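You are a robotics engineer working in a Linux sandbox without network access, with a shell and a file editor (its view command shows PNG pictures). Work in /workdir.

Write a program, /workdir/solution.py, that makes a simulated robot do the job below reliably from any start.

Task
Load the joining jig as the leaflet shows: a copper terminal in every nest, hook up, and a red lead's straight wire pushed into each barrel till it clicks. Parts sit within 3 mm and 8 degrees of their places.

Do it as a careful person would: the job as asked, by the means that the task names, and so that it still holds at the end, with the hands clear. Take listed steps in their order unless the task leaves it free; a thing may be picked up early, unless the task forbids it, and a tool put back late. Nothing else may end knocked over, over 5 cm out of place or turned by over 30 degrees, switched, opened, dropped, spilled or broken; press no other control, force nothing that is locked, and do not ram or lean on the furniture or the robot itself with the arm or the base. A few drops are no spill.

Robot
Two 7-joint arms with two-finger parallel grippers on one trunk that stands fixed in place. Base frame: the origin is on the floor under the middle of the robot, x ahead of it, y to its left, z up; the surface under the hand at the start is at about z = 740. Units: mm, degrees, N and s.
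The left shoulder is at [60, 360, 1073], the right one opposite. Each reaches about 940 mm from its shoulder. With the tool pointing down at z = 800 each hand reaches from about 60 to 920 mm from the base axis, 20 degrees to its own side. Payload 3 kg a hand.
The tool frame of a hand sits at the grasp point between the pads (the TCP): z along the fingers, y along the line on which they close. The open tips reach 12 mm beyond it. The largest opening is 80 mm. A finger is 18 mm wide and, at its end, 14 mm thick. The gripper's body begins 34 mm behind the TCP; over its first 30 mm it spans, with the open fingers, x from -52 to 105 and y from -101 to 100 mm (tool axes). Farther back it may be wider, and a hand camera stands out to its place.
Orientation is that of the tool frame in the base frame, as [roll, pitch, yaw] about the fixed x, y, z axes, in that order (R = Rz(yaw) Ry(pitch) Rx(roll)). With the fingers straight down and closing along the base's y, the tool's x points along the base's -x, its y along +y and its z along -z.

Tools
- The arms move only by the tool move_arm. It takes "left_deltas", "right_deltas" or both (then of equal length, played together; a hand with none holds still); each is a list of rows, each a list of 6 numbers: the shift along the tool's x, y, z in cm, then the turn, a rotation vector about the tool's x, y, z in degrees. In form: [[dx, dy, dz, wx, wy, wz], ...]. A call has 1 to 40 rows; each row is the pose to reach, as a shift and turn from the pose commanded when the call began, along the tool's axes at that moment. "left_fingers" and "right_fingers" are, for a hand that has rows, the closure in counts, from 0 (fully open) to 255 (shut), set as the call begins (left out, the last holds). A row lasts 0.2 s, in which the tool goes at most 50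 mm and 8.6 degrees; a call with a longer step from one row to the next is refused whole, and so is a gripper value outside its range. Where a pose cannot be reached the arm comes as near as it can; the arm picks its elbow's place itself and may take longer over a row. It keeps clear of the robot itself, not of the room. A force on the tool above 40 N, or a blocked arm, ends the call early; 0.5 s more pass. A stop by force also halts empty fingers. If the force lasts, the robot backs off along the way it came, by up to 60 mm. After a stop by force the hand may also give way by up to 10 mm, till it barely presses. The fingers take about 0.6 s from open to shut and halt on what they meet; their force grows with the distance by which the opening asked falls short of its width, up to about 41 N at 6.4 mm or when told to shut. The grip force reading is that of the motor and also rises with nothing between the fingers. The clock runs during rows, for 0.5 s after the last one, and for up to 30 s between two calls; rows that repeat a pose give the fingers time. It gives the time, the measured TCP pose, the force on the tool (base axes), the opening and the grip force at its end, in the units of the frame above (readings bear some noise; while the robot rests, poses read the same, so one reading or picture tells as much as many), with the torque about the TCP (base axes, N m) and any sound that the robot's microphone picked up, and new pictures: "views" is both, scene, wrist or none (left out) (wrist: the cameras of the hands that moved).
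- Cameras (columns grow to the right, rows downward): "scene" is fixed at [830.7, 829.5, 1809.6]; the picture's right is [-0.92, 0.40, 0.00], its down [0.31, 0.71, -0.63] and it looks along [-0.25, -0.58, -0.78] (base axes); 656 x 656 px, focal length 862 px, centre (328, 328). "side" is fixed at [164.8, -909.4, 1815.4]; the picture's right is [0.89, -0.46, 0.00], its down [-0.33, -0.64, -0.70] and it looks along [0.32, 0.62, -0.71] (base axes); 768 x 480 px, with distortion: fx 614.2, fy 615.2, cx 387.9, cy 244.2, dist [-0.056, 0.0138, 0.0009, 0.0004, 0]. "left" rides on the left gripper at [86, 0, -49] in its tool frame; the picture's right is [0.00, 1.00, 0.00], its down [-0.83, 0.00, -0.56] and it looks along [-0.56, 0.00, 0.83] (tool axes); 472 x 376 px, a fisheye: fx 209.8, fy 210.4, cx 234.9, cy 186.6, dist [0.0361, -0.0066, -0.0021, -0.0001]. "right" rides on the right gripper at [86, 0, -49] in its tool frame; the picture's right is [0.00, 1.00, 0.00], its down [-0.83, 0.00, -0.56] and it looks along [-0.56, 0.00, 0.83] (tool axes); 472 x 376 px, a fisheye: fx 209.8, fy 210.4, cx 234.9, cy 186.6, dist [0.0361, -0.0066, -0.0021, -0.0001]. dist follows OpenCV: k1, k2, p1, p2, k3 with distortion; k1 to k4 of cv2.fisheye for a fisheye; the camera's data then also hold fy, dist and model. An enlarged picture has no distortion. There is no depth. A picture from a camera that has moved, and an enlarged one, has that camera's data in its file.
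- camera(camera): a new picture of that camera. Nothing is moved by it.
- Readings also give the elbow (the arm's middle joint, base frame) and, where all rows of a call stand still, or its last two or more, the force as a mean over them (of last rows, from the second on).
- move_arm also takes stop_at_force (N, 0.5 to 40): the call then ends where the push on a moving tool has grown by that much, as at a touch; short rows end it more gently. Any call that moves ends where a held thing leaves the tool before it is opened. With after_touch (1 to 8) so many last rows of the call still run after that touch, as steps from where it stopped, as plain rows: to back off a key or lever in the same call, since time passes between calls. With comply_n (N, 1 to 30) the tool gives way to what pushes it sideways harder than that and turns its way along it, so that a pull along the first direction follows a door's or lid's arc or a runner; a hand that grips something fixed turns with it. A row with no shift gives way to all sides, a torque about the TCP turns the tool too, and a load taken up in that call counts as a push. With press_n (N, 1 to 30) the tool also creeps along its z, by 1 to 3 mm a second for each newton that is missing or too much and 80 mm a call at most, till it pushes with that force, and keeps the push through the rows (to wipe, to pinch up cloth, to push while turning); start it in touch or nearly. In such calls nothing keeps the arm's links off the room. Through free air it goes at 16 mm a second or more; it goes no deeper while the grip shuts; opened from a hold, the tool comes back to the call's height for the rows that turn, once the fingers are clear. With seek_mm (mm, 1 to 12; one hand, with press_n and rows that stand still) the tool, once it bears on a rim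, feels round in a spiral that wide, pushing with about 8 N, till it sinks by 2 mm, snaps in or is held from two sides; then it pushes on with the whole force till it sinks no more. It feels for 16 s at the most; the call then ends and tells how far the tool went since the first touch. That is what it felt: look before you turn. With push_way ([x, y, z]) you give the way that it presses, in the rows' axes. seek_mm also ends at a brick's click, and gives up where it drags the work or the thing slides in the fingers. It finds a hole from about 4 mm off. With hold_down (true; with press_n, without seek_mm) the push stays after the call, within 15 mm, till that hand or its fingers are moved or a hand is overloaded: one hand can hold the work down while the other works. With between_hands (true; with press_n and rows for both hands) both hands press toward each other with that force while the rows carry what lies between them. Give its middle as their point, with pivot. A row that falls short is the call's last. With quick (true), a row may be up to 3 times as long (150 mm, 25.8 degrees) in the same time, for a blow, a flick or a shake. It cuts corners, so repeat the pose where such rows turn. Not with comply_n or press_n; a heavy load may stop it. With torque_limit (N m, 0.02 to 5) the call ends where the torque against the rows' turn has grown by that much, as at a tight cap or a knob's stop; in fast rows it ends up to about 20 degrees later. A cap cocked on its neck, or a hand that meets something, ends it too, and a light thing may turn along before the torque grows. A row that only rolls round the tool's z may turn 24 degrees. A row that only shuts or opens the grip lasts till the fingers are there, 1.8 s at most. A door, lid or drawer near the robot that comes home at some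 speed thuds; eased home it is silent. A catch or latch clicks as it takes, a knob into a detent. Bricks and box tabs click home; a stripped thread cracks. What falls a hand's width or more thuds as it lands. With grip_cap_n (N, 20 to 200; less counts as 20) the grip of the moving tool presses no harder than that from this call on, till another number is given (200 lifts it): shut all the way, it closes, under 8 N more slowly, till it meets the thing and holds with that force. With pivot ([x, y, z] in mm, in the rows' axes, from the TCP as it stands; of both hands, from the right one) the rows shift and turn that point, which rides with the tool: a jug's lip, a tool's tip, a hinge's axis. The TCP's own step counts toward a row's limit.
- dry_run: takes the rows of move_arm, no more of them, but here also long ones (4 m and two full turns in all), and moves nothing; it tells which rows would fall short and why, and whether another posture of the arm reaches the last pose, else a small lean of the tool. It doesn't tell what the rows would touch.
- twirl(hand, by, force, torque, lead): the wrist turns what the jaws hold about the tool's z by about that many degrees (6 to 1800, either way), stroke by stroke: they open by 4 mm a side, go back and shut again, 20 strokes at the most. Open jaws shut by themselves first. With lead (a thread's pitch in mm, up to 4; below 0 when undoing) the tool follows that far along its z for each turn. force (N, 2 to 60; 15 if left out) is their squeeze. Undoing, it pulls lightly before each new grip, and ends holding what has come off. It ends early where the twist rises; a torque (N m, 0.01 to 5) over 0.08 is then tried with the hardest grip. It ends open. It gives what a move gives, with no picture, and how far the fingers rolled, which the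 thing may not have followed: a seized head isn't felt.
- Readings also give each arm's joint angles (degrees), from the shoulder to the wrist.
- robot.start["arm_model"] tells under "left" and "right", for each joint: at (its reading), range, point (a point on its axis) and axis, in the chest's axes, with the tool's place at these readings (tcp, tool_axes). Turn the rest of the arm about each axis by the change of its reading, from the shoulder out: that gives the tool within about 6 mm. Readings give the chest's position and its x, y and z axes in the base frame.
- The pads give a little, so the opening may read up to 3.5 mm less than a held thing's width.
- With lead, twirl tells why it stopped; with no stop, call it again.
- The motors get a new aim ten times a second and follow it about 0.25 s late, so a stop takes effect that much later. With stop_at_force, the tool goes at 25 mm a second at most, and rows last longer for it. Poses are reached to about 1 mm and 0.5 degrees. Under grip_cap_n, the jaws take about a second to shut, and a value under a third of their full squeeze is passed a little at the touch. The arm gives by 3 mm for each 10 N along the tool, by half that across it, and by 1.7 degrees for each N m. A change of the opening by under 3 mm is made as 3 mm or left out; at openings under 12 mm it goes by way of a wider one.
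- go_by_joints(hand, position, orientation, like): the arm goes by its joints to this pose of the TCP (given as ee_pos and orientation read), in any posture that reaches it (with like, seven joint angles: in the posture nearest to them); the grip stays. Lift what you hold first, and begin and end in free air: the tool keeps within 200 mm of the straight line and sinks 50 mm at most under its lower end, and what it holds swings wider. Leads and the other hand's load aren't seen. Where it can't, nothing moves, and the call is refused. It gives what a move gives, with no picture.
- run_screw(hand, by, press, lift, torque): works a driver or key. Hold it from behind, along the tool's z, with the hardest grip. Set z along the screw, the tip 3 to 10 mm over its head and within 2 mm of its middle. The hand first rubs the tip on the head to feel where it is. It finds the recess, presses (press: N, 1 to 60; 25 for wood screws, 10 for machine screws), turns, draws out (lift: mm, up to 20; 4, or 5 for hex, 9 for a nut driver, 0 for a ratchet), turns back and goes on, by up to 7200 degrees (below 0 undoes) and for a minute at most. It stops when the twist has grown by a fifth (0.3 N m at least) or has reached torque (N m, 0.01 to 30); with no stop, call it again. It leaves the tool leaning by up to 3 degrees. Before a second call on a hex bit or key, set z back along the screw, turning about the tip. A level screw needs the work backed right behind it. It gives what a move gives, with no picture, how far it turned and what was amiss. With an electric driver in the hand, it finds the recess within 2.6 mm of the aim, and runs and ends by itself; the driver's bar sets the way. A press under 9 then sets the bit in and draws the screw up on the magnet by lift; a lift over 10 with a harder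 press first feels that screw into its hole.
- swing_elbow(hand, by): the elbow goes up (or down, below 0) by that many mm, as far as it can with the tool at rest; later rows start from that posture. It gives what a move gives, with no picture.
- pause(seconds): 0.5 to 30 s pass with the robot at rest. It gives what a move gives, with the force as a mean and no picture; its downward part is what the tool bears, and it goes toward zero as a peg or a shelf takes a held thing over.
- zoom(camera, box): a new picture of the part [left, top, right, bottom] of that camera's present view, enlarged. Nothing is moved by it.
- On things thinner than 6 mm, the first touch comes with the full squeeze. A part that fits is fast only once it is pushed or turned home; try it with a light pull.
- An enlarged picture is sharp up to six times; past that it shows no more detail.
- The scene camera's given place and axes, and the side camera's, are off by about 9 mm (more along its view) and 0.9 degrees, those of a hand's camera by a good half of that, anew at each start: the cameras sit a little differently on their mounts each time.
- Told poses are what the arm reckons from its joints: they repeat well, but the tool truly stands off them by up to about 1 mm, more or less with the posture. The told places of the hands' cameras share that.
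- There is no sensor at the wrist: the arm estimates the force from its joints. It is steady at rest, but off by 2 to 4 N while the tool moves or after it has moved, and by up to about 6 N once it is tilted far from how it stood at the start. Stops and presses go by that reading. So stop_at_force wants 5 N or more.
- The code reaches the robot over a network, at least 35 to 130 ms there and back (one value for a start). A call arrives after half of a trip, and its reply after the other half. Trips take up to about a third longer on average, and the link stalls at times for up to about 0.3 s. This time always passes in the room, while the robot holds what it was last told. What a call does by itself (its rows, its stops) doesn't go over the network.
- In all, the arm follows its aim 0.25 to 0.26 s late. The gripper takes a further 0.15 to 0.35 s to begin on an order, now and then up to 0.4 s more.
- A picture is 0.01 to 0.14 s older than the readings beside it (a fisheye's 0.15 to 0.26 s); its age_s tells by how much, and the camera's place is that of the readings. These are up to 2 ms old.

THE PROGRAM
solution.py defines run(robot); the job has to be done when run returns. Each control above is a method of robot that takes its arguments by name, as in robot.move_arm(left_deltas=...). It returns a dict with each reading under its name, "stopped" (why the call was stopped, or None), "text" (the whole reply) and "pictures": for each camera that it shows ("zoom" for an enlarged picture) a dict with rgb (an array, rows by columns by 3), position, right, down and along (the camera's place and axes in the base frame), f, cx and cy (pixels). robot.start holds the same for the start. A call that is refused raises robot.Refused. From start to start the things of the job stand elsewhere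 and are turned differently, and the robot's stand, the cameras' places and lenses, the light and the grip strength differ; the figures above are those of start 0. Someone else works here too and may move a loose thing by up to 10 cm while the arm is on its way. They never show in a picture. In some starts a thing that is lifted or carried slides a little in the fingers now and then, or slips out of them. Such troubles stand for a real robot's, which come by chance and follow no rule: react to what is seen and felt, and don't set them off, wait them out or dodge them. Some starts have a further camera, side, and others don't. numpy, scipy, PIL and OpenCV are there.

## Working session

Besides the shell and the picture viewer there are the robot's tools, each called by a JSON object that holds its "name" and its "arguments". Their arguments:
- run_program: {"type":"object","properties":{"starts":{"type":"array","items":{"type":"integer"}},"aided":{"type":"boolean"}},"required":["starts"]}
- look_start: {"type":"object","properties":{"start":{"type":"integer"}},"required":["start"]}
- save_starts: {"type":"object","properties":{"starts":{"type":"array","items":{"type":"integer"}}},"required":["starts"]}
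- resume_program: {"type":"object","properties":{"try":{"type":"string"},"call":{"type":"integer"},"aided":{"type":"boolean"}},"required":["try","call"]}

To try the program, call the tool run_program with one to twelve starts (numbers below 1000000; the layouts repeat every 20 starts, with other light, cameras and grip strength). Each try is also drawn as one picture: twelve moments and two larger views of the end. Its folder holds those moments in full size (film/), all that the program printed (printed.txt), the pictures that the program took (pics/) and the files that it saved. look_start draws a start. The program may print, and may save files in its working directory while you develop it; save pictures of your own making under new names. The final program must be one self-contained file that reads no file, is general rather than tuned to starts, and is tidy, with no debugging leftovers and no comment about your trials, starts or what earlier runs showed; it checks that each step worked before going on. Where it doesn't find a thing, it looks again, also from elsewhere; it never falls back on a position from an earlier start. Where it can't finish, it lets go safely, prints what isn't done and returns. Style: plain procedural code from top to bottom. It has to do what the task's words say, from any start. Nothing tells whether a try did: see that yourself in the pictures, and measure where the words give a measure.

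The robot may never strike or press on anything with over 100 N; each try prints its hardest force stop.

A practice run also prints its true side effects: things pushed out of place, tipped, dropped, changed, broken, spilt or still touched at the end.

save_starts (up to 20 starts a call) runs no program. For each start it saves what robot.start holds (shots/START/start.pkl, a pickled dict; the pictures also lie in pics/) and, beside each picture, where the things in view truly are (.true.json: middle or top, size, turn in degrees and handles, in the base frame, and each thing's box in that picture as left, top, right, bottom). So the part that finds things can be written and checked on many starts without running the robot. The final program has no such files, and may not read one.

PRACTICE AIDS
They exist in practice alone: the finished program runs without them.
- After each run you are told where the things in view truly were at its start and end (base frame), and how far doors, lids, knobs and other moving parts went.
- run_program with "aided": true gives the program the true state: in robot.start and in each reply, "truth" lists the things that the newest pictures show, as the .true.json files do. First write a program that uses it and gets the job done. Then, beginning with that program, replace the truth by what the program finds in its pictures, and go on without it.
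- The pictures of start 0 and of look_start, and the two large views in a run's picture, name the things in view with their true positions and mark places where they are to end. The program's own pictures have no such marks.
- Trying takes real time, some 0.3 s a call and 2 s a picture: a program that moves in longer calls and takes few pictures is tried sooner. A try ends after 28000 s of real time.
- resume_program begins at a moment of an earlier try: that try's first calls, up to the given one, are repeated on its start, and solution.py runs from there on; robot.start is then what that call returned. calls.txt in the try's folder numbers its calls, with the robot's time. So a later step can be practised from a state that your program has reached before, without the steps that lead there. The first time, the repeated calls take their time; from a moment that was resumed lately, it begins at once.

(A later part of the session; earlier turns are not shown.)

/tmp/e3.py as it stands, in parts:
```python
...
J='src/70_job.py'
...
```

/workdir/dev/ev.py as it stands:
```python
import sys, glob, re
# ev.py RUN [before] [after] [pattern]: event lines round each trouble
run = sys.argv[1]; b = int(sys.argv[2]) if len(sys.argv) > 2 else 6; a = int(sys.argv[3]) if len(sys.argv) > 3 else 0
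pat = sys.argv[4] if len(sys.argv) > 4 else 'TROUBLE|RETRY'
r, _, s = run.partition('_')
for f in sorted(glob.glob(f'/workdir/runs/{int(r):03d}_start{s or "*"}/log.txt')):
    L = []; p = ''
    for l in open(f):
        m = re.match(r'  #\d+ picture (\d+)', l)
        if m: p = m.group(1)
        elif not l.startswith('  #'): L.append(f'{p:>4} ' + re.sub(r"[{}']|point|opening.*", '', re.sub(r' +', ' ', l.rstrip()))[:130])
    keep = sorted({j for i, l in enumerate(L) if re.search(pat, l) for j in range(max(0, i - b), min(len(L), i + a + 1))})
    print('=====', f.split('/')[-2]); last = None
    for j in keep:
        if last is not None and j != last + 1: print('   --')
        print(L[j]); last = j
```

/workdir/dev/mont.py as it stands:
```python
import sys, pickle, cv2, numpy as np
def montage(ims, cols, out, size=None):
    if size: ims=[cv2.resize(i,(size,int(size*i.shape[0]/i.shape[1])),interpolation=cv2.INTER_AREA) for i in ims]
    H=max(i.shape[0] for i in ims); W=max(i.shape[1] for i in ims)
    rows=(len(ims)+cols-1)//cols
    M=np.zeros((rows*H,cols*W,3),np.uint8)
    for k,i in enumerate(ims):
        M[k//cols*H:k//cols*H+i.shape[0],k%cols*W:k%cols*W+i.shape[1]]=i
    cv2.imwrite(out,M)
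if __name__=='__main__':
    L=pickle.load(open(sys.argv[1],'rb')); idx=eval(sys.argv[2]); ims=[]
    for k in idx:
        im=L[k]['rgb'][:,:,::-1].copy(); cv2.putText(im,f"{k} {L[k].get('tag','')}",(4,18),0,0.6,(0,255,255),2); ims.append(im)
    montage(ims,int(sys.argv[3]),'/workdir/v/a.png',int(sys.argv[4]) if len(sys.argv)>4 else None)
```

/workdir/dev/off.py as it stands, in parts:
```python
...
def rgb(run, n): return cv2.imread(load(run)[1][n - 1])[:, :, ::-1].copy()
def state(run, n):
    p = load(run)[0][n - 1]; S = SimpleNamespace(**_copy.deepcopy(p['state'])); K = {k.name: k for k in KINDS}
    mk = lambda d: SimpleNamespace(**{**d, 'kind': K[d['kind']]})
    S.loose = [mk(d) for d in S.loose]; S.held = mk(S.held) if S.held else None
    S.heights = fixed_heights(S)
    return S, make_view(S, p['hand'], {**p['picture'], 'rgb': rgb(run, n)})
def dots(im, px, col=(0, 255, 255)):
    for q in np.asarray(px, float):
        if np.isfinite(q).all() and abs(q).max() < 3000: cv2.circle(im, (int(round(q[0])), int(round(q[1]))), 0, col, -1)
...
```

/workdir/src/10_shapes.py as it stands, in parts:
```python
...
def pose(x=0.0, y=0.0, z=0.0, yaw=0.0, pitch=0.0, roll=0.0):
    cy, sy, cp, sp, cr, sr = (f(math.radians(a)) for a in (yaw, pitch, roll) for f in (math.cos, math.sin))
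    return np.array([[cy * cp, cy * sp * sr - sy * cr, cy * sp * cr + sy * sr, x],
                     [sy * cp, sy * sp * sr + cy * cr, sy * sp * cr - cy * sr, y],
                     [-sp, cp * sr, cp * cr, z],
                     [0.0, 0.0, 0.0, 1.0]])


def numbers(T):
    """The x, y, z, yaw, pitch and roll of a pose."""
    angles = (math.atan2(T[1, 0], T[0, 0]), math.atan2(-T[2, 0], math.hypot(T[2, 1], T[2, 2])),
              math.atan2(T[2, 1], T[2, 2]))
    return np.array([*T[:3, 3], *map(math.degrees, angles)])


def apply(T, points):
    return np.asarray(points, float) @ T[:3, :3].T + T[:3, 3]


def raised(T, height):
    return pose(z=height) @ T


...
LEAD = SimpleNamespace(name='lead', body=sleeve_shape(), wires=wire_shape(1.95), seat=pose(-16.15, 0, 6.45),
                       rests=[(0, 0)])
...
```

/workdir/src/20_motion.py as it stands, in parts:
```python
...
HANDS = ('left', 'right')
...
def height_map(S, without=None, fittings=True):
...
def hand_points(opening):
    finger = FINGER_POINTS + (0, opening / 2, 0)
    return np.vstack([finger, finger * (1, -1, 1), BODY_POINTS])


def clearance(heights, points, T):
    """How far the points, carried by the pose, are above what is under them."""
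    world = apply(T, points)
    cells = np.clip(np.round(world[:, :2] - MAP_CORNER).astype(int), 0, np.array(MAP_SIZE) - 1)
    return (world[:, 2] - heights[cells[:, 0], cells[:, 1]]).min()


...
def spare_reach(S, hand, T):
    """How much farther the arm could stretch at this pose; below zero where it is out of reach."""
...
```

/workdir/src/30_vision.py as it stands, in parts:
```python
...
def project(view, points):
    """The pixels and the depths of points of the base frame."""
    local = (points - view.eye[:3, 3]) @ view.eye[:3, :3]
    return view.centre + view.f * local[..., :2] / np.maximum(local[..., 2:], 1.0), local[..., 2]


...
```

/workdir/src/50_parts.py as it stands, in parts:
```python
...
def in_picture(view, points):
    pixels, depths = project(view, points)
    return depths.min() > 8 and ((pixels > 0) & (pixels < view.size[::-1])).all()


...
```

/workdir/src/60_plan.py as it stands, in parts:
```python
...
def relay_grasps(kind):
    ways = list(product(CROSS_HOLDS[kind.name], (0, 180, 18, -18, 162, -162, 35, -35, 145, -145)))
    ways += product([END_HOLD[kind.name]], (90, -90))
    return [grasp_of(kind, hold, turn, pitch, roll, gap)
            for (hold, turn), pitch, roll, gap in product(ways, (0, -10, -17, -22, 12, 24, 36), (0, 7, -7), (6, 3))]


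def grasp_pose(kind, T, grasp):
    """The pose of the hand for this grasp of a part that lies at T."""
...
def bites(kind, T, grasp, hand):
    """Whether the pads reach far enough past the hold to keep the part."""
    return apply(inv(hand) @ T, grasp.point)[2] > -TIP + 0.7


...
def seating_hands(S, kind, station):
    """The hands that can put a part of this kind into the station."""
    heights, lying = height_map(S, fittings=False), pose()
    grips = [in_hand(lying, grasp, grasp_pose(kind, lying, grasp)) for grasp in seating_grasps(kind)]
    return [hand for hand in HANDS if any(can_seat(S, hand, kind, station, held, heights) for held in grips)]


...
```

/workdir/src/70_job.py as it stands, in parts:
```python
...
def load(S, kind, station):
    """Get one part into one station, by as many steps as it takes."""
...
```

```bash
cd /workdir; python3 dev/ev.py 15_28 3 2 "could not be parked" | head -20; grep -n -B12 -m1 "could not be parked" runs/015_start28/log.txt | cut -c1-330
```

```text
===== 015_start28
 158 gauge [ 452.3 -138.7 746.2 1.2 -0.3 3.2] 0.92
 158 PLAN lead 7 right [ 452. -139. 746. 1. -0. 1.] direct : (0, 0, 0), turn: 0, pitch: 0, roll: 0, 
 159 sight_part lead [-1.1 -0.11 0.09 -0.03 -0.18 -0.48] roll 0.8 0.92 0.95
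 159 TROUBLE load lead 7 the right arm could not be parked (it found no way there; nothing moved) (call 610)
 160 held lead [-0.32 -0.06 0.77 0.1 -0.17 -0.29] 0.9
 160 held tight lead [-0.04 -0.1 0.47 -0.02 -0.05 0.02] 0.9
 161 sight_part lead [ 0.01 0.02 0.07 0.54 -0.12 1.81] roll 1.8 0.88 0.94
 161 PLAN lead 7 right [ 454. -260. 746. 0. -0. 0.] direct : (0, 0, 0), turn: 0, pitch: 0, roll: 0, 
 162 sight_part lead [-0.07 0.13 0.06 0.19 -0.08 2.19] roll 2.2 0.87 0.93
 162 TROUBLE load lead 7 the right arm could not be parked (it found no way there; nothing moved) (call 625)
 163 held lead [-0.25 -0.25 0.95 -0. -0.42 -0.14] 0.89
 163 held tight lead [-0.05 -0.25 0.61 -0.02 -0.07 0.04] 0.82
 164 sight_part lead [ 0.14 -0.03 0.07 0.35 -0.11 1.87] roll 1.9 0.93 0.94
 164 PLAN lead 7 right [ 453. -260. 746. 0. -0. 0.] direct : (0, 0, 0), turn: 0, pitch: 0, roll: 0, 
 165 sight_part lead [-0.03 0.14 0.07 0.17 -0.12 1.66] roll 1.7 0.89 0.94
 165 TROUBLE load lead 7 the right arm could not be parked (it found no way there; nothing moved) (call 640)
 166 held lead [-0.69 -0.02 0.54 -0.06 -0.53 -0.08] 0.9
 166 held tight lead [-0.05 -0.02 0. -0. -0.07 0.02] 0.9
 167 sight_part lead [ 0.32 0.12 0.05 0.7 -0.07 1.38] roll 1.4 0.83 0.93
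928-  #602 picture 158
929-gauge [ 452.3 -138.7  746.2    1.2   -0.3    3.2] 0.92
930-PLAN lead 7 right [ 452. -139.  746.    1.   -0.    1.] direct {'point': (0, 0, 0), 'turn': 0, 'pitch': 0, 'roll': 0, 'opening': 24.5}
931-  #603 t=819 r n=5 to [ 452.3 -138.7  786.1    1.2   -0.     0. ] err [-0.9  0.2 -0.   0.  -0.5  0.3] F [-1.1, 0.5, -0.6] w 24.1 0.1 J [  20   38   14  110  164  -33 -137] {'right_fingers': 177} 
932-  #604 picture 159
933-sight_part lead [-1.1  -0.11  0.09 -0.03 -0.18 -0.48] roll 0.8 0.92 0.95
934-  #605 t=820 r n=2 to [ 451.2 -138.8  773.2    1.1   -0.     0. ] err [ 0.5 -0.2  0.3 -0.  -0.4  0.3] F [-0.9, 1.7, 0.7] w 24.1 0.0 J [  20   40   14  110  163  -32 -136]  
935-  #606 t=822 r n=4 to [ 451.2 -138.8  756.2    1.1   -0.     0. ] err [-0.5 -0.  -0.2 -0.  -0.4  0.3] F [0.3, 0.8, -0.9] w 24.1 0.1 J [  17   43   18  110  156  -31 -130] {'stop_at_force': 9} 
936-  #607 t=823 r n=1 to [ 451.2 -138.8  756.2    1.1   -0.     0. ] err [-0.4 -0.  -0.2 -0.  -0.4  0.3] F [0.3, 0.8, -0.9] w 11.9 23.0 J [  17   43   18  110  156  -31 -130] {'right_fingers': 255} 
937-  #608 t=824 r n=7 to [ 543.3 -139.9  782.9   -0.2   -0.    -1. ] err [-83.3  -0.1  -3.3   0.9  -0.6   1.3] F [-0.3, 1.2, -1.9] w 11.9 22.8 J [  20   40   13  108  165  -33 -138]   right hand out of reach, approached as far as the arm can: row 3 (row 3: joint 5, 6 at its end (1 is at the shoulder); short by 23.0 mm and 1.0 d
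938-  #609 t=826 r n=13 to [ 380.  -480.   999.7    0.     0.     0. ] err [  50.3  221.2 -144.5    0.6   -1.3    0.3] F [0.0, 0.9, -0.3] w 11.9 22.8 J [  -5   22   25  127  163  -33 -148]   right hand out of reach, approached as far as the arm can: row 6 (row 6: joint 5, 6 at its end (1 is at the shoulder); short by 21.0 mm and
939-  #610 t=827 r n=5 to [ 430.3 -258.8  999.7    0.6   -1.3    0.3] err [  -3.9   -1.2 -140.7   -0.     0.    -0.1] F [0.2, 1.3, -1.4] w 11.9 23.0 J [  -5   21   25  127  163  -33 -148]   right hand out of reach, approached as far as the arm can: row 1 (row 1: joint 5, 6 at its end (1 is at the shoulder); short by 33.0 mm and 
940:TROUBLE load lead 7 the right arm could not be parked (it found no way there; nothing moved) (call 610)
```

```bash
cd /workdir; python3 dev/ev.py 15_29 0 16 "INJECT (way|jig) lead" | cut -c1-130; grep -v "^  #" runs/015_start29/log.txt | grep -n -E "unknown|surveyed" | head -20
```

```text
===== 015_start29
 109 INJECT jig lead [543. -59. 779. -0. -0. 0.]
 109 TROUBLE load lead 5 the part slipped out of the fingers (call 414)
 110 local_jig 4 [ 0.1 0.28 0.29 0.05 0.01 -0.05] 0.97
 110 sits terminal 4 [ 0.97 -0.39 0.07 -0.55 -0.78 -2.42] 0.8 0.89
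 110 sits lead 4 [-0.57 -0.41 0.32 -0.91 -2.43 1.73] 0.95 0.89
 111 local_jig 5 [ 0.16 0.06 0.01 0.1 0.03 -0.08] 0.98
 111 sits terminal 5 [ 0.14 -0.41 0.16 -0.91 -2.54 -2.68] 0.83 0.91
 112 local_jig 6 [ 0.45 0.32 0.06 0.07 0.03 -0.08] 0.98
 112 sits terminal 6 [ 0.06 -0.22 0.16 -0.47 -2.54 -3.28] 0.8 0.91
 115 recognise lead [542. -58.6 757. -1.1 -1.6 -3.6] 0.92 0.87
 115 surveyed 4 loose, lost 0
 115 PLAN lead 5 right [542. -59. 757. -1. -2. -4.] relay : (0, 0, 0), turn: 0, pitch: 0, roll: 0, 
 116 sight_part lead [-1.49 -0.16 1.27 1.12 0.05 -2. ] roll -5.6 0.93 0.95
 117 held lead [-0.06 -0.09 -0.4 -0.15 1.39 0.08] 0.89
 117 held tight lead [ 0.03 -0.08 -0.11 0. 0.04 -0.02] 0.85
 118 sight_part lead [ 1.68 0.48 0.04 -0.54 -0.03 -3.63] roll -3.6 0.78 0.92
 119 gauge [456.2 -57.1 746.2 0.8 -0.3 2.1] 0.87
   --
 130 INJECT way lead [ 470. -139. 777. -0. -0. 1.]
 130 TROUBLE load lead 7 the part slipped out of the fingers (call 500)
 131 local_jig 6 [ 0.07 -0.09 0.2 -0.04 -0.04 -0.02] 0.98
 131 sits terminal 6 [ 1.12 -0.04 0.12 -0.79 -0.84 -4.18] 0.77 0.9
 131 sits lead 6 [-0.57 0.03 0.33 -0.48 -2.08 3.19] 0.91 0.89
 132 local_jig 7 [ 0.24 -0.31 -0.07 0.05 0.04 -0.07] 0.99
 132 sits terminal 7 [ 0.22 -0.4 0.17 -0.91 -2.66 -2.87] 0.81 0.92
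 133 local_jig 8 [-0.15 0.12 0.34 -0.04 0.2 -0.13] 0.99
 133 sits terminal 8 [-0.18 0.17 0.15 -2.05 -2.04 -2.59] 0.82 0.92
 136 recognise lead [ 470.5 -139. 746.3 -1.6 -0.2 1.7] 0.98 0.85
 136 surveyed 2 loose, lost 0
 137 gauge [ 471.9 -139.8 746.4 -0.1 -0.4 5.8] 0.91
 137 PLAN lead 7 right [ 472. -140. 746. -0. -0. 4.] direct : (0, 0, 0), turn: 0, pitch: 0, roll: 0, 
 138 sight_part lead [-1.8 0.55 0.06 0.07 -0.13 1.92] roll 5.7 0.92 0.93
 139 held lead [-0.74 0.1 0.25 -0.02 -0.87 0.05] 0.86
 139 held tight lead [-0.01 0.1 -0.51 -0.02 -0. 0.03] 0.88
 139 local_jig 7 [-0.09 -0.03 0.67 0.03 0.01 0.02] 0.94
58:surveyed 18 loose, lost 0
85:surveyed 16 loose, lost 0
120:surveyed 13 loose, lost 0
181:surveyed 9 loose, lost 0
196:surveyed 8 loose, lost 0
255:surveyed 4 loose, lost 0
304:surveyed 2 loose, lost 0
```

```bash
cd /workdir; grep -v "^  #" runs/015_start29/log.txt | tail -n +305 | cut -c1-150 | head -40; echo ...; tail -12 runs/015_start29/log.txt | cut -c1-220
```

```text
gauge [ 471.9 -139.8  746.4   -0.1   -0.4    5.8] 0.91
PLAN lead 7 right [ 472. -140.  746.   -0.   -0.    4.] direct {'point': (0, 0, 0), 'turn': 0, 'pitch': 0, 'roll': 0, 'opening': 24.5}
sight_part lead [-1.8   0.55  0.06  0.07 -0.13  1.92] roll 5.7 0.92 0.93
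held lead [-0.74  0.1   0.25 -0.02 -0.87  0.05] 0.86
held tight lead [-0.01  0.1  -0.51 -0.02 -0.    0.03] 0.88
local_jig 7 [-0.09 -0.03  0.67  0.03  0.01  0.02] 0.94
bed_down -0.44
push 0.0 -1.37 2.6 False
push 1.5 -1.17 7.4 False
push 3.0 -1.07 9.6 False
push 4.5 -0.97 13.2 False
push 6.0 0.23 17.2 True
local_jig 7 [ 0.09 -0.06  0.06  0.02 -0.02  0.  ] 0.99
sits lead 7 [-0.84  0.04  0.35  0.14  0.51 -3.15] 0.9 0.89
local_jig 8 [-0.06 -0.27  0.28 -0.11  0.2  -0.13] 0.98
sits terminal 8 [-0.19  0.16  0.18 -2.   -2.12 -2.7 ] 0.81 0.92
local_jig 7 [ 0.16  0.04 -0.13 -0.02  0.03 -0.04] 0.98
sits terminal 7 [ 1.11 -0.18  0.09 -0.96 -0.74 -2.65] 0.76 0.9
sits lead 7 [-0.42  0.08  0.24 -1.03 -1.69  2.15] 0.92 0.89
local_jig 6 [-0.08 -0.45 -0.27  0.03  0.01 -0.02] 0.98
sits terminal 6 [ 1.23 -0.02  0.1  -0.87 -0.78 -4.8 ] 0.76 0.89
sits lead 6 [-0.44  0.04  0.35 -0.59 -2.28  3.22] 0.92 0.89
local_jig 5 [ 0.02 -0.45 -0.31  0.    0.01 -0.01] 0.98
sits terminal 5 [ 0.97 -0.22  0.1  -1.01 -0.64 -2.82] 0.78 0.89
sits lead 5 [-0.43  0.38  0.14 -1.7  -2.35  2.82] 0.94 0.88
local_jig 4 [ 0.53 -0.66  0.12 -0.   -0.01 -0.02] 0.98
sits terminal 4 [ 0.93 -0.4   0.1  -0.62 -1.13 -2.72] 0.8 0.89
sits lead 4 [-0.51 -0.4   0.31 -0.9  -2.63  2.4 ] 0.91 0.89
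local_jig 3 [ 0.18  0.11  0.07 -0.06  0.01 -0.02] 0.98
sits terminal 3 [ 0.99  0.22  0.1  -0.97 -0.67 -3.05] 0.73 0.89
sits lead 3 [-0.46  0.54  0.15 -0.97 -2.47  3.3 ] 0.93 0.88
local_jig 2 [ 0.33 -0.45  0.18  0.01 -0.   -0.  ] 0.99
sits terminal 2 [ 0.98 -0.09  0.13 -1.02 -0.73 -3.02] 0.77 0.9
sits lead 2 [-0.48  0.32  0.2  -1.19 -2.52  3.68] 0.93 0.89
local_jig 1 [ 0.05 -0.13 -0.17  0.02  0.03 -0.03] 0.98
sits terminal 1 [ 0.99  0.02  0.12 -0.94 -0.66 -3.12] 0.78 0.9
sits lead 1 [-0.47  0.29  0.21 -0.98 -2.4   3.36] 0.95 0.89
local_jig 0 [-0.16 -0.21 -0.3   0.07  0.06  0.04] 0.98
sits terminal 0 [ 0.94 -0.15  0.08 -0.64 -0.72 -2.68] 0.77 0.9
sits lead 0 [-0.53 -0.06  0.32 -1.03 -2.56  3.33] 0.93 0.89
...
  #587 picture 166
local_jig 1 [-0.07 -0.2   0.37  0.09  0.01  0.02] 0.99
sits terminal 1 [ 1.01  0.05  0.11 -0.88 -0.65 -3.09] 0.77 0.89
sits lead 1 [-0.58  0.26  0.23 -1.05 -2.44  3.08] 0.93 0.9
  #588 t=766 r n=2 to [567.4 137.9 846.5  20.    0.    0. ] err [ 0.5 -0.4  1.  -0.2 -0.1  0.1] F [-1.8, 0.2, -0.8] w 79.9 0.0 J [ 29  46  19  87 -17  50  34] {'right_fingers': 0} 
  #589 picture 167
local_jig 0 [-0.08 -0.05 -0.2   0.02  0.07  0.04] 0.98
sits terminal 0 [ 0.9  -0.16  0.1  -0.76 -0.9  -2.69] 0.8 0.9
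sits lead 0 [-0.56 -0.05  0.31 -0.93 -2.27  3.2 ] 0.94 0.89
  #590 t=770 r n=16 to [ 380.  -480.   999.7    0.     0.     0. ] err [-2.  -0.4 -2.5 -0.1 -0.1  0.3] F [0.0, 1.0, -0.1] w 79.9 0.0 J [-15 -32  -6 161  -4  51 -18]  
  #591 t=772 r n=2 to [ 380.  -480.   999.7    0.     0.     0. ] err [ 0.2  0.1 -0.2 -0.1 -0.   0.2] F [0.2, 0.4, -0.2] w 79.9 0.1 J [-15 -32  -6 161  -4  51 -18]  
real time 585 cpu 37 calls 591 pictures 167 clock 771.6
```

```bash
cd /workdir; grep -E "^  #(5[7-9][0-9]|60[0-3]) " runs/015_start28/log.txt | sed -E 's/ +/ /g; s/err \[[^]]*\]//; s/F \[[^]]*\]//' | cut -c1-140; python3 - <<'EOF'
import pickle
s=pickle.load(open('/workdir/shots/0/start.pkl','rb'))
for h in ('left','right'):
    m=s['arm_model'][h]; print(h,{k:v for k,v in m.items()})
EOF
```

```text
 #570 picture 150
 #571 t=778 r n=8 to [ 481. -197.6 786.2 -18.5 -0. 0. ]   w 24.8 0.0 J [ 65 26 -36 142 44 21 8] {'right_fingers': 177} 
 #572 picture 151
 #573 t=780 r n=2 to [ 480.4 -197. 773.2 -18.5 -0. 0. ]   w 24.8 0.0 J [ 62 28 -33 142 47 20 5] 
 #574 t=781 r n=4 to [ 480.4 -197. 756.2 -18.5 -0. 0. ]   w 24.8 0.1 J [ 60 31 -30 140 50 19 3] {'stop_at_force': 9} 
 #575 t=782 r n=1 to [ 480.4 -197. 756.2 -18.5 -0. 0. ]   w 11.9 22.7 J [ 59 30 -30 140 50 19 3] {'right_fingers': 255} 
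 #576 t=785 r n=9 to [544.3 -99.4 783.5 -0.2 0.2 -3.6]   w 11.9 22.6 J [ 65 37 -34 123 33 32 8] 
 #577 picture 152
 #578 t=786 r n=2 to [543.7 -99.3 774.5 -0.1 0.2 -3.6]   w 11.9 22.8 J [ 64 38 -33 123 34 31 7] 
 #579 t=788 r n=5 to [543.7 -99.3 764.5 -0.1 0.2 -3.6]   w 11.9 23.0 J [ 65 39 -33 122 36 31 6] {'stop_at_force': 8} 
 #580 t=790 r n=8 to [557.7 -99.3 766.6 -0.1 0.2 -3.6]   w 11.9 23.2 J [ 63 40 -33 120 35 32 6] {'stop_at_force': 14} 
 #581 t=791 r n=4 to [561.7 -99.3 766.6 -0.1 0.2 -3.6]   w 11.9 23.3 J [ 63 41 -33 119 35 32 6] 
 #582 t=792 r n=2 to [563.2 -99.3 766.6 -0.1 0.2 -3.6]   w 11.9 23.3 J [ 63 41 -33 119 35 32 6] heard: snap
 #583 t=793 r n=2 to [561.6 -99.3 766.6 -0.1 0.2 -3.6]   w 11.9 23.2 J [ 63 41 -33 119 35 32 6] 
 #584 t=794 r n=1 to [561.6 -99.3 766.6 -0.1 0.2 -3.6]   w 21.0 0.0 J [ 63 41 -33 119 35 32 6] {'right_fingers': 188} 
 #585 t=796 r n=4 to [561.6 -99.3 796.6 -0.1 0.2 -3.6]   w 21.0 0.0 J [ 65 37 -36 120 32 35 8] 
 #586 picture 153
 #587 t=800 r n=16 to [ 638.9 -410.7 785.2 84. -0. 0. ]   w 71.4 0.0 J [ 14 35 -18 119 21 30 -103] {'right_fingers': 27} 
 #588 picture 154
 #589 t=801 r n=2 to [ 638.6 -410.3 772.3 83. -0. 0. ]   w 71.4 0.1 J [ 13 36 -17 118 22 28 -103] 
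 #590 t=802 r n=4 to [ 638.6 -410.3 755.3 83. -0. 0. ]   w 71.4 0.0 J [ 13 39 -17 117 24 27 -104] {'stop_at_force': 9} 
 #591 t=804 r n=1 to [ 638.6 -410.3 755.3 83. -0. 0. ]   w 59.1 23.6 J [ 13 39 -17 117 24 27 -104] {'right_fingers': 255} 
 #592 t=807 r n=11 to [ 456.6 -136. 793.7 89.8 23.3 0.1]   w 59.1 23.3 J [ 74 28 -38 136 -2 36 -50] 
 #593 picture 155
 #594 t=808 r n=2 to [ 456.5 -135.3 793.6 89.9 19.7 0.2]   w 59.1 23.1 J [ 72 26 -36 138 0 33 -52] 
 #595 picture 156
 #596 t=809 r n=2 to [ 456.5 -135.3 761.6 89.9 19.7 0.2]   w 59.1 22.6 J [ 69 32 -32 136 2 29 -53] 
 #597 t=810 r n=6 to [ 456.5 -135.3 750.6 89.9 19.7 0.2]   w 59.1 22.8 J [ 68 32 -31 136 3 28 -53] {'stop_at_force': 6} STOP stopped in row 
 #598 t=812 r n=1 to [ 456.5 -135.3 754.6 89.9 19.7 0.2]   w 71.0 0.1 J [ 68 32 -31 136 3 28 -53] {'right_fingers': 27} 
 #599 t=813 r n=4 to [ 456.5 -135.3 784.6 89.9 19.7 0.2]   w 71.0 0.1 J [ 70 28 -34 137 0 32 -52] 
 #600 picture 157
 #601 t=817 r n=16 to [ 423.6 -138. 815.3 -0.7 -24. 0. ]   w 60.2 0.1 J [ 43 21 8 150 72 -23 -22] {'right_fingers': 64} 
 #602 picture 158
 #603 t=819 r n=5 to [ 452.3 -138.7 786.1 1.2 -0. 0. ]   w 24.1 0.1 J [ 20 38 14 110 164 -33 -137] {'right_fingers': 177} 
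left {'at': [5.77, -15.35, 6.33, 141.88, 2.08, 53.41, 10.63], 'range': [[-164.0, 164.0], [-99.0, 99.0], [-164.0, 164.0], [6.0, 174.0], [-164.0, 164.0], [-33.0, 179.0], [-209.0, 119.0]], 'point': [[60.0, 360.0, 0.0], [60.0, 360.0, 0.0], [-23.2, 368.4, 304.7], [54.5, 351.4, 326.4], [405.3, 282.5, 163.7], [405.3, 282.5, 163.7], [491.8, 266.3, 56.7]], 'axis': [[0.0, 0.0, -1.0], [0.1005, 0.9949, 0.0], [0.2634, -0.0266, -0.9643], [0.2056, 0.9782, 0.0292], [-0.7891, 0.1481, 0.5962], [0.1845, 0.9828, 0.0], [0.0, 0.0, 1.0]], 'slides': [False, False, False, False, False, False, False], 'tcp': [491.8, 266.3, -43.3], 'tool_axes': [[-1.0, 0.0, 0.0], [0.0, 1.0, 0.0], [0.0, 0.0, -1.0]]}
right {'at': [8.26, -1.35, 6.31, 124.84, 0.19, 56.51, 14.49], 'range': [[-164.0, 164.0], [-99.0, 99.0], [-164.0, 164.0], [6.0, 174.0], [-164.0, 164.0], [-33.0, 179.0], [-209.0, 119.0]], 'point': [[60.0, -360.0, 0.0], [60.0, -360.0, 0.0], [52.7, -361.1, 315.9], [132.5, -340.3, 317.8], [486.6, -248.6, 174.7], [486.6, -248.6, 174.7], [571.7, -226.6, 67.7]], 'axis': [[0.0, 0.0, 1.0], [-0.1437, 0.9896, 0.0], [-0.0232, -0.0034, 0.9997], [-0.2517, 0.9678, -0.0026], [0.8074, 0.2085, -0.5519], [-0.2499, 0.9683, 0.0002], [-0.0002, 0.0001, -1.0]], 'slides': [False, False, False, False, False, False, False], 'tcp': [571.7, -226.6, -32.3], 'tool_axes': [[-1.0, 0.0004, 0.0002], [0.0004, 1.0, 0.0001], [-0.0002, 0.0001, -1.0]]}
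```

```bash
cd /workdir; n=$(grep -n "could not be parked" runs/015_start28/log.txt | tail -1 | cut -d: -f1); sed -n "$((n-3)),$((n+40))p" runs/015_start28/log.txt | grep -E "^  #[0-9]+ t|TROUB|PLAN" | sed -E 's/ +/ /g; s/F \[[^]]*\]//' | cut -c1-170 | head -24; grep -h by_joints runs/01[345]*/log.txt | sed -E 's/ +/ /g' | cut -c1-260 | head; sed -n '606,613p' runs/015_start28/calls.txt | cut -c1-200
```

```text
 #803 t=1027 r n=9 to [ 543.8 -180.1 782.6 -0.2 0. 0.1] err [-65. -11. -2. 0. -0.2 0.2]  w 12.2 22.7 J [ 12 40 14 109 164 -33 -144] right hand out of reach, approached as
 #804 t=1028 r n=10 to [ 380. -480. 999.7 0. 0. 0. ] err [ 69.4 207.6 -159.3 -0. -0.9 0.4]  w 12.2 22.8 J [ -3 26 20 123 165 -33 -152] right hand out of reach, approached
 #805 t=1029 r n=5 to [ 449.4 -272.4 999.7 -0. -0.9 0.4] err [ -3.7 -1.3 -151.2 0. -0.7 0.1]  w 11.9 23.1 J [ -4 24 21 124 165 -33 -152] right hand out of reach, approach
TROUBLE load lead 8 the right arm could not be parked (it found no way there; nothing moved) (call 805)
 #806 t=1030 r n=3 to [ 452.6 -279.7 793.5 -0.2 0.1 0.1] err [ 0.1 0.4 -0.2 -0.3 0. -0.2]  w 11.9 23.0 J [ -8 34 27 122 150 -30 -139] 
 #808 t=1032 r n=2 to [ 452.6 -279.7 761.5 -0.2 0.1 0.1] err [-0. -0.1 -0.2 -0.2 0. -0.2]  w 11.9 23.3 J [ -6 38 24 122 147 -27 -136] 
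 #809 t=1033 r n=6 to [ 452.6 -279.7 750.5 -0.2 0.1 0.1] err [ 0.5 0.3 5.3 -0.3 0. -0.2]  w 12.2 23.1 J [ -5 38 24 121 146 -27 -135] {'stop_at_force': 6} STOP stopped in 
 #810 t=1034 r n=1 to [ 452.6 -279.7 755.8 -0.2 0.1 0.1] err [ 0.5 0.2 -0.1 -0.3 0. -0.2]  w 24.1 0.1 J [ -5 38 24 121 146 -27 -135] {'right_fingers': 177} 
 #811 t=1036 r n=4 to [ 452.6 -279.7 785.8 -0.2 0.1 0.1] err [ 0.1 -0.2 0.1 -0.3 0. -0.2]  w 24.1 0.1 J [ -9 35 28 122 148 -30 -137] 
 #813 t=1037 r n=5 to [ 568.9 -183.5 846.2 20. 0. 0. ] err [-105.9 -37.5 -46.2 -15.1 -0.4 -0.2]  w 79.4 0.1 J [ 3 35 15 114 164 -33 -156] {'right_fingers': 0} right hand 
 #814 t=1038 r n=9 to [ 380. -480. 999.7 0. 0. 0. ] err [ 80.9 182. -164.5 3.8 -0.9 0.2]  w 79.4 0.1 J [ -6 27 18 122 165 -33 -160] right hand out of reach, approached as
 #815 t=1039 r n=5 to [ 460.9 -298. 999.7 3.8 -0.9 0.2] err [ -3.9 -0.7 -155.9 0. -0.7 0.1]  w 79.4 0.1 J [ -7 25 20 123 165 -33 -160] right hand out of reach, approached
 #816 t=1044 r n=1 to [ 380. -480. 999.7 0. 0. 0. ] err [ 0.1 -0.7 -0.3 -0. -0.2 -0.1]  w 79.4 0.0 J [ 8 -36 -30 160 -22 54 -4] {'by_joints': 1} 
 #817 t=1047 r n=10 to [ 568.9 -183.5 846.2 20. 0. 0. ] err [-1.2 1.6 -0. 0. 0.2 0.3]  w 79.4 0.0 J [ 34 20 -14 130 10 31 -8] {'right_fingers': 0} 
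 #819 t=1048 r n=2 to [ 569.1 -143.5 846.2 20. 0. 0. ] err [-0.5 1. 0.3 0. 0.1 0.3]  w 79.4 0.1 J [ 38 22 -14 126 11 32 -4] {'right_fingers': 0} 
 #821 t=1049 r n=2 to [ 569.2 -103.5 846.2 20. 0. 0. ] err [-0.4 0.6 0. 0. 0.1 0.3]  w 79.4 0.1 J [ 40 24 -13 123 10 34 0] {'right_fingers': 0} 
 #823 t=1050 r n=2 to [569.4 -63.5 846.2 20. 0. 0. ] err [-0.5 0.2 0. 0. 0.1 0.3]  w 79.4 0.0 J [ 42 27 -12 119 10 36 4] {'right_fingers': 0} 
 #825 t=1052 r n=2 to [569.5 -23.5 846.1 20. 0. 0. ] err [-0.2 0.7 0.5 0. 0.1 0.3]  w 79.4 0.1 J [ 44 29 -11 114 9 38 7] {'right_fingers': 0} 
 #827 t=1053 r n=2 to [569.6 16.5 846.1 20. 0. 0. ] err [-0.1 0.4 0.4 0. 0.1 0.3]  w 79.4 0.0 J [ 46 32 -10 108 9 40 11] {'right_fingers': 0} 
 #566 t=726 r n=1 to [ 380. -480. 999.6 0. 0. 0. ] err [ 0.2 0.1 0.1 0.3 0.1 -0.1] F [-1.5, -0.2, 2.9] w 21.6 0.0 J [ 4 -34 -25 160 -18 53 -7] {'by_joints': 1} 
 #726 t=928 r n=1 to [ 380. -480. 999.6 0. 0. 0. ] err [-0.1 -1. 0.7 0. -0.1 -0. ] F [-0.2, 1.3, 1.8] w 79.9 0.0 J [ 3 -35 -25 160 -18 53 -7] {'by_joints': 1} 
 #651 t=879 r n=1 to [ 380. -480. 999.8 0. 0. 0. ] err [ 0.5 -0.2 -0.1 0. -0. -0. ] F [2.8, 0.0, 0.8] w 79.9 0.1 J [ 8 -36 -30 160 -21 54 -4] {'by_joints': 1} 
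 #135 t=178 l n=1 to [380. 480. 999.7 0. 0. 0. ] err [-0.4 0.1 -0.3 0.1 -0. -0. ] F [0.1, 1.1, 1.4] w 59.8 0.1 J [ 6 -35 -28 160 -20 53 -5] {'by_joints': 1} 
 #816 t=1044 r n=1 to [ 380. -480. 999.7 0. 0. 0. ] err [ 0.1 -0.7 -0.3 -0. -0.2 -0.1] F [0.2, 1.9, 0.6] w 79.4 0.0 J [ 8 -36 -30 160 -22 54 -4] {'by_joints': 1} 
 #413 t=572 l n=1 to [380. 480. 999.7 0. 0. 0. ] err [-0.1 0.2 0.4 -0.1 0.1 0.1] F [-2.2, -0.6, 1.7] w 59.8 0.1 J [ -9 -32 -12 161 -9 51 -14] {'by_joints': 1} 
 #861 t=1183 r n=1 to [ 380. -480. 999.7 0. 0. 0. ] err [ 0.3 0.5 -0.4 0.2 0.2 0. ] F [0.2, -0.4, 1.1] w 80.1 0.0 J [ 9 -36 -30 160 -22 54 -4] {'by_joints': 1} 
606 821.7 s move_arm
607 822.9 s move_arm
608 824.1 s move_arm
609 826.0 s move_arm
610 827.0 s move_arm
611 828.3 s move_arm
612 828.4 s zoom
613 829.5 s move_arm
```

```bash
cd /workdir; cat > dev/j6.py <<'EOF'
import re, glob, math, numpy as np, sys
sys.path.insert(0,'/workdir/dev')
from off import *
rows=[]
for f in sorted(glob.glob('/workdir/runs/01[345]*/log.txt')):
    for l in open(f):
        m=re.match(r'  #(\d+) t=\d+ ([lr]) n=\d+ to \[([^]]*)\] err \[([^]]*)\].* J \[([^]]*)\]',l)
        if not m: continue
        v=np.array(m[3].split(),float); e=np.array(m[4].split(),float); J=np.array(m[5].split(),float)
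        if abs(e[:3]).max()>8: continue
        T=pose(*v); sh=np.array([60,360*(1 if m[2]=='l' else -1),1073])
        ray=T[:3,3]+207*T[:3,2]-sh; al=ray@T[:3,2]; r=math.sqrt(ray@ray-al*al)-88; d=math.hypot(r,al)
        est=math.degrees(math.atan2(r,-al)-math.acos(min((392.8**2+d*d-326.6**2)/(2*392.8*d),1)))-12.1
        rows.append((est,J[5],J[4],f.split('/')[-2],m[1],m[2],v))
rows.sort(key=lambda r:r[0])
for lo in range(-20,30,3):
    s=[r for r in rows if lo<=r[0]<lo+3 and not (r[3]=='015_start28' and 602<int(r[4])<830)]
    if s: print(lo,len(s),'J6',min(r[1] for r in s),np.median([r[1] for r in s]),'|J5|max',max(abs(r[2]) for r in s))
for r in [r for r in rows if not (r[3]=='015_start28' and 602<int(r[4])<830)][:14]: print(round(r[0]),*r[1:])
EOF
python3 dev/j6.py; grep -v "^  #" runs/015_start29/log.txt | grep -n -E "PLAN|gone|surveyed|recognise" | tail -14 | cut -c1-110
```

```text
-20 7 J6 -21.0 4.0 |J5|max 120.0
-17 16 J6 -18.0 -15.0 |J5|max 120.0
-14 13 J6 -23.0 -13.0 |J5|max 107.0
-11 9 J6 -10.0 -9.0 |J5|max 100.0
-8 21 J6 -6.0 12.0 |J5|max 98.0
-5 9 J6 1.0 24.0 |J5|max 104.0
-2 26 J6 -2.0 3.0 |J5|max 100.0
1 38 J6 2.0 7.0 |J5|max 77.0
4 47 J6 5.0 7.0 |J5|max 78.0
7 84 J6 7.0 10.0 |J5|max 77.0
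10 147 J6 10.0 12.0 |J5|max 79.0
13 158 J6 13.0 16.0 |J5|max 82.0
16 210 J6 16.0 19.0 |J5|max 84.0
19 337 J6 19.0 21.0 |J5|max 82.0
22 468 J6 22.0 25.0 |J5|max 70.0
25 397 J6 25.0 27.0 |J5|max 72.0
28 515 J6 28.0 30.0 |J5|max 71.0
-28 -33.0 -34.0 014_start23 351 r [ 543.8 -110.6  754.9  175.9   33.6   -7. ]
-28 -33.0 -34.0 014_start23 352 r [ 543.8 -110.6  758.   175.9   33.6   -7. ]
-27 -33.0 -36.0 014_start23 350 r [ 543.8 -110.6  765.9  175.9   33.6   -7. ]
-25 -31.0 -38.0 014_start23 353 r [ 543.8 -110.6  788.   175.9   33.6   -7. ]
-24 -31.0 -44.0 014_start23 348 r [ 543.8 -110.6  797.9  175.9   33.6   -7. ]
-24 8.0 -128.0 014_start37 372 r [ 445.1 -159.   752.2  179.7   23.6   -0. ]
-23 8.0 -128.0 014_start37 373 r [ 445.1 -159.   757.4  179.7   23.6   -0. ]
-23 -24.0 -16.0 015_start30 584 r [ 516.3 -200.2  811.6   -0.3  -30.     0. ]
-22 -30.0 -53.0 015_start30 570 r [ 517.1 -197.6  811.5   -1.   -30.     0. ]
-22 7.0 -126.0 014_start37 371 r [ 445.1 -159.   763.2  179.7   23.6   -0. ]
-21 22.0 -116.0 015_start28 457 r [ 599.6 -406.4  812.    -6.7  -30.     0. ]
-19 5.0 -120.0 014_start37 374 r [ 445.1 -159.   787.4  179.7   23.6   -0. ]
-18 26.0 -112.0 015_start26 688 r [ 515.3 -149.1  812.2   -0.3  -30.     0. ]
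-18 4.0 -117.0 014_start37 369 r [ 445.1 -159.   795.2  179.7   23.6   -0. ]
209:PLAN lead 2 right [ 629. -273.  746.   44.   -0.    0.] direct {'point': (0, 0, 0), 'turn': 0, 'pitch': 0,
221:PLAN lead 3 right [ 687. -199.  746.  -29.   -0.    0.] direct {'point': (0, 0, 0), 'turn': 0, 'pitch': 0,
231:PLAN lead 4 right [ 538. -305.  746.   10.   -0.    0.] direct {'point': (0, 0, 0), 'turn': 0, 'pitch': 0,
243:PLAN lead 5 right [ 433. -353.  746.   -5.    0.    0.] direct {'point': (0, 0, 0), 'turn': 0, 'pitch': 0,
254:recognise lead [542.  -58.6 757.   -1.1  -1.6  -3.6] 0.92 0.87
255:surveyed 4 loose, lost 0
256:PLAN lead 5 right [542. -59. 757.  -1.  -2.  -4.] relay {'point': (0, 0, 0), 'turn': 0, 'pitch': 0, 'roll'
262:PLAN lead 5 right [ 436. -289.  746.    8.   -0.    0.] direct {'point': (0, 0, 0), 'turn': 0, 'pitch': 0,
274:PLAN lead 6 right [456. -57. 746.   1.  -0.   0.] direct {'point': (0, 0, 0), 'turn': 0, 'pitch': 0, 'roll
286:PLAN lead 7 right [ 555. -396.  746.  -19.   -0.   10.] relay {'point': (0, 0, 0), 'turn': 0, 'pitch': 0, 
292:PLAN lead 7 right [ 455. -139.  746.    0.   -0.    1.] direct {'point': (0, 0, 0), 'turn': 0, 'pitch': 0,
303:recognise lead [ 470.5 -139.   746.3   -1.6   -0.2    1.7] 0.98 0.85
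304:surveyed 2 loose, lost 0
306:PLAN lead 7 right [ 472. -140.  746.   -0.   -0.    4.] direct {'point': (0, 0, 0), 'turn': 0, 'pitch': 0,
```

```bash
cd /workdir; cat > /tmp/q.py <<'EOF'
import sys; sys.path.insert(0,'/workdir/dev')
from off import *
S,view=state('15_29',141)
print([(p.kind.name,numbers(p.pose).round(1),p.gauged,p.relays) for p in S.loose], 'easel',numbers(S.easel).round(1),'jig',numbers(S.jig).round(1), len(S.missed), S.unreached)
p=S.loose[0]
h=height_map(S,p)
res=[]
for hand in HANDS:
  for g in relay_grasps(LEAD):
    T=grasp_pose(LEAD,p.pose,g)
    res.append((round(clearance(h,hand_points(g.opening),T),1),round(min(spare_reach(S,hand,T),spare_reach(S,hand,raised(T,30)))),bites(LEAD,p.pose,g,T),hand,g.point,g.turn,g.pitch,g.roll,round(g.opening)))
res=[r for r in res if r[1]>-30]
res.sort(key=lambda r:-r[0])
for r in res[:14]: print(r)
print(seating_hands(S,LEAD,8))
EOF
python3 /tmp/q.py; cat dev/off.py | head -40
```

```text
[('lead', array([ 814.5, -325. ,  746.1,    2.8,   -0.3,    0. ]), True, 0)] easel [800.  -60.  740.1  -7.5   0.    0. ] jig [577.1 -18.6 749.7   0.1  -0.   -0. ] 0 {'left': [], 'right': []}
(np.float64(2.2), 73, np.False_, 'right', (0, 0, 0), 35, -22, 7, 40)
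(np.float64(2.2), 72, np.False_, 'right', (0, 0, 0), 35, -22, 7, 34)
(np.float64(2.2), 125, np.False_, 'right', (-8, 0, 0), 180, 36, -7, 24)
(np.float64(2.2), 124, np.False_, 'right', (-8, 0, 0), 180, 36, -7, 18)
(np.float64(2.2), 71, np.False_, 'right', (-8, 0, 0), 35, -17, 7, 40)
(np.float64(2.2), 71, np.False_, 'right', (-8, 0, 0), 35, -17, 7, 34)
(np.float64(2.2), 80, np.False_, 'right', (-8, 0, 0), 35, -22, 7, 40)
(np.float64(2.2), 80, np.False_, 'right', (-8, 0, 0), 35, -22, 7, 34)
(np.float64(-3.3), 94, np.False_, 'right', (-8, 0, 0), 18, -22, 7, 31)
(np.float64(-3.6), 94, np.False_, 'right', (-8, 0, 0), 18, -22, 7, 25)
(np.float64(-9.9), 84, np.False_, 'right', (-8, 0, 0), 18, -17, 7, 31)
(np.float64(-9.9), 101, np.True_, 'right', (-8, 0, 0), 18, -22, 0, 31)
(np.float64(-9.9), 101, np.True_, 'right', (-8, 0, 0), 18, -22, 0, 25)
(np.float64(-10.2), 84, np.False_, 'right', (-8, 0, 0), 18, -17, 7, 25)
['left', 'right']
"""offline helpers: load(run) -> pics; state(run,n) -> S, view; show(run, ns)"""
import sys, glob, pickle, os
sys.path.insert(0, '/workdir/dev')
from mont import montage
exec(''.join(open(f).read() for f in sorted(glob.glob('/workdir/src/[0-9]*.py'))) + open('/workdir/src/dev.py').read())
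DEV.file = sys.stdout
def folder(run): a = str(run).split("_"); return sorted(glob.glob(f"/workdir/runs/{int(a[0]):03d}_start" + (a[1] if len(a) > 1 else "*")))[0]
_cache = {}
def load(run):
    if run not in _cache:
        _cache[run] = (pickle.load(open(folder(run) + '/pics.pkl', 'rb')), sorted(glob.glob(folder(run) + '/pics/*_zoom.png'), key=lambda f: int(os.path.basename(f).split('_')[0])))
    return _cache[run]
def rgb(run, n): return cv2.imread(load(run)[1][n - 1])[:, :, ::-1].copy()
def state(run, n):
    p = load(run)[0][n - 1]; S = SimpleNamespace(**_copy.deepcopy(p['state'])); K = {k.name: k for k in KINDS}
    mk = lambda d: SimpleNamespace(**{**d, 'kind': K[d['kind']]})
    S.loose = [mk(d) for d in S.loose]; S.held = mk(S.held) if S.held else None
    S.heights = fixed_heights(S)
    return S, make_view(S, p['hand'], {**p['picture'], 'rgb': rgb(run, n)})
def dots(im, px, col=(0, 255, 255)):
    for q in np.asarray(px, float):
        if np.isfinite(q).all() and abs(q).max() < 3000: cv2.circle(im, (int(round(q[0])), int(round(q[1]))), 0, col, -1)
def drawn(run, n, last=3):
    im = rgb(run, n)[:, :, ::-1].copy(); f = load(run)[0][n - 1]['fits'][-last:] if last else []
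    for (px, s), col in zip(f[::-1], [(0, 255, 255), (255, 255, 0), (255, 0, 255)]): dots(im, px, col)
    cv2.putText(im, f'{run}:{n} ' + ' '.join(f'{s:.2f}' for _, s in f), (4, 16), 0, 0.5, (255, 255, 255), 1)
    return im
if __name__ == '__main__':
    run = sys.argv[1]; ns = eval(sys.argv[2])
    montage([drawn(run, n, int(sys.argv[5]) if len(sys.argv) > 5 else 2) for n in ns], int(sys.argv[3]), '/workdir/v/a.png', int(sys.argv[4]) if len(sys.argv) > 4 and int(sys.argv[4]) else None)
```

View /workdir/runs/015_start29/film.png

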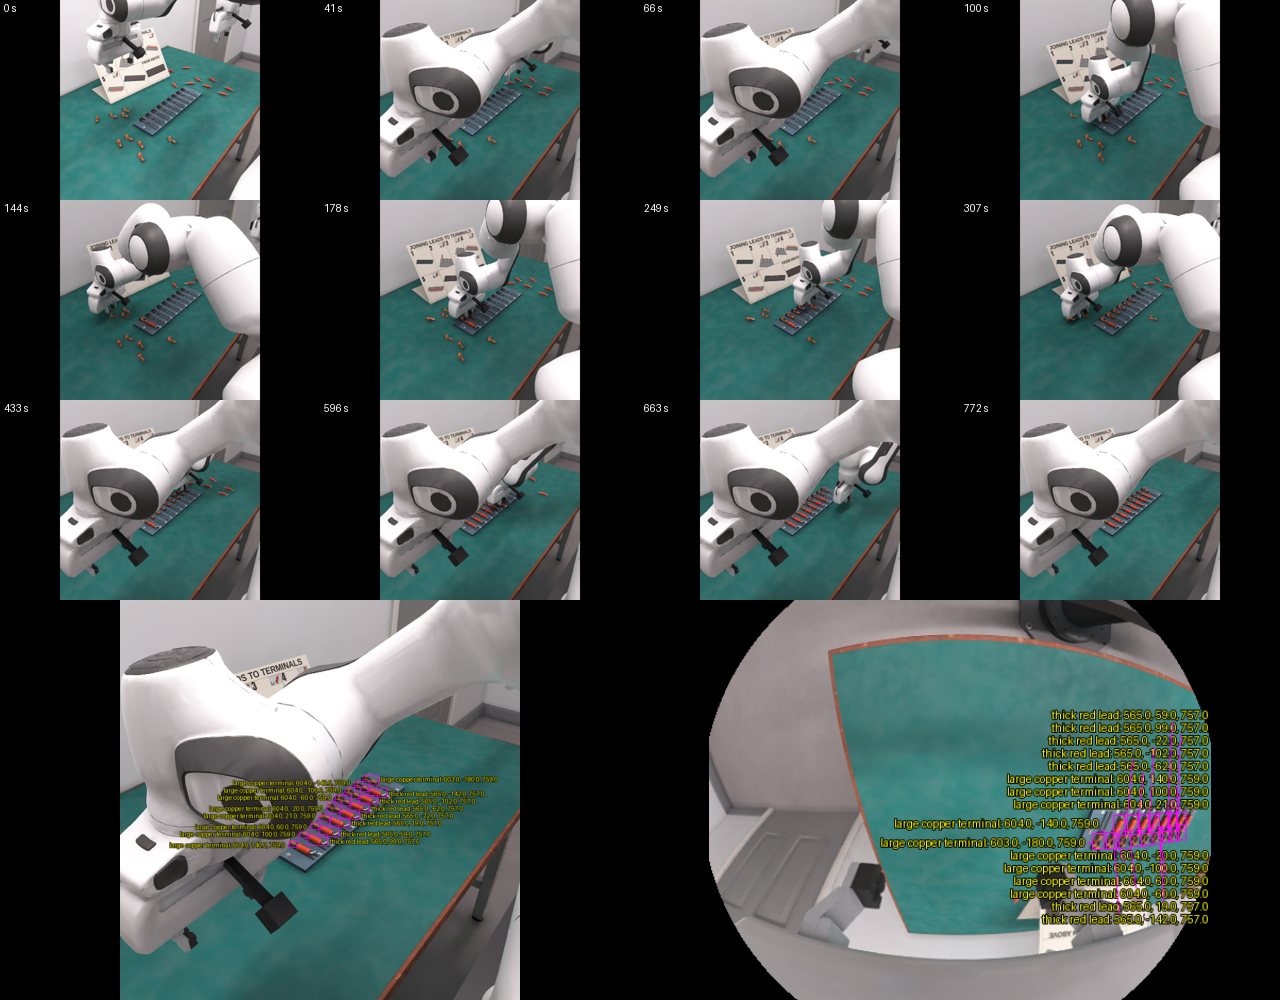

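```bash
cd /workdir; grep -n -B1 "recognise lead \[ 81" runs/015_start29/log.txt | head; cat > /tmp/q.py <<'EOF'
import sys; sys.path.insert(0,'/workdir/dev')
from off import *
ims=[]
for p in load('15_29')[0][:45]:
    S,view=state('15_29',p['n'])
    if in_picture(view,np.array([[814,-325,746.],[800,-270,780]])):
        im=rgb('15_29',p['n'])[:,:,::-1].copy()
        E=pose(800,-60,740.1,-7.5)
        for a in np.linspace(0,1,60): dots(im,project(view,apply(E,[[a*154,-212,a*260],[0,-212+424*a,0]]))[0])
        cv2.putText(im,str(p['n']),(4,16),0,0.5,(255,255,255),1); ims.append(im)
print(len(ims))
montage(ims[-6:],3,'/workdir/v/a.png',470)
EOF
python3 /tmp/q.py
```

```text
100-  #52 picture 23
101:recognise lead [ 814.5 -325.   746.1    2.8   -0.3    1.9] 1.0 0.86
6
```

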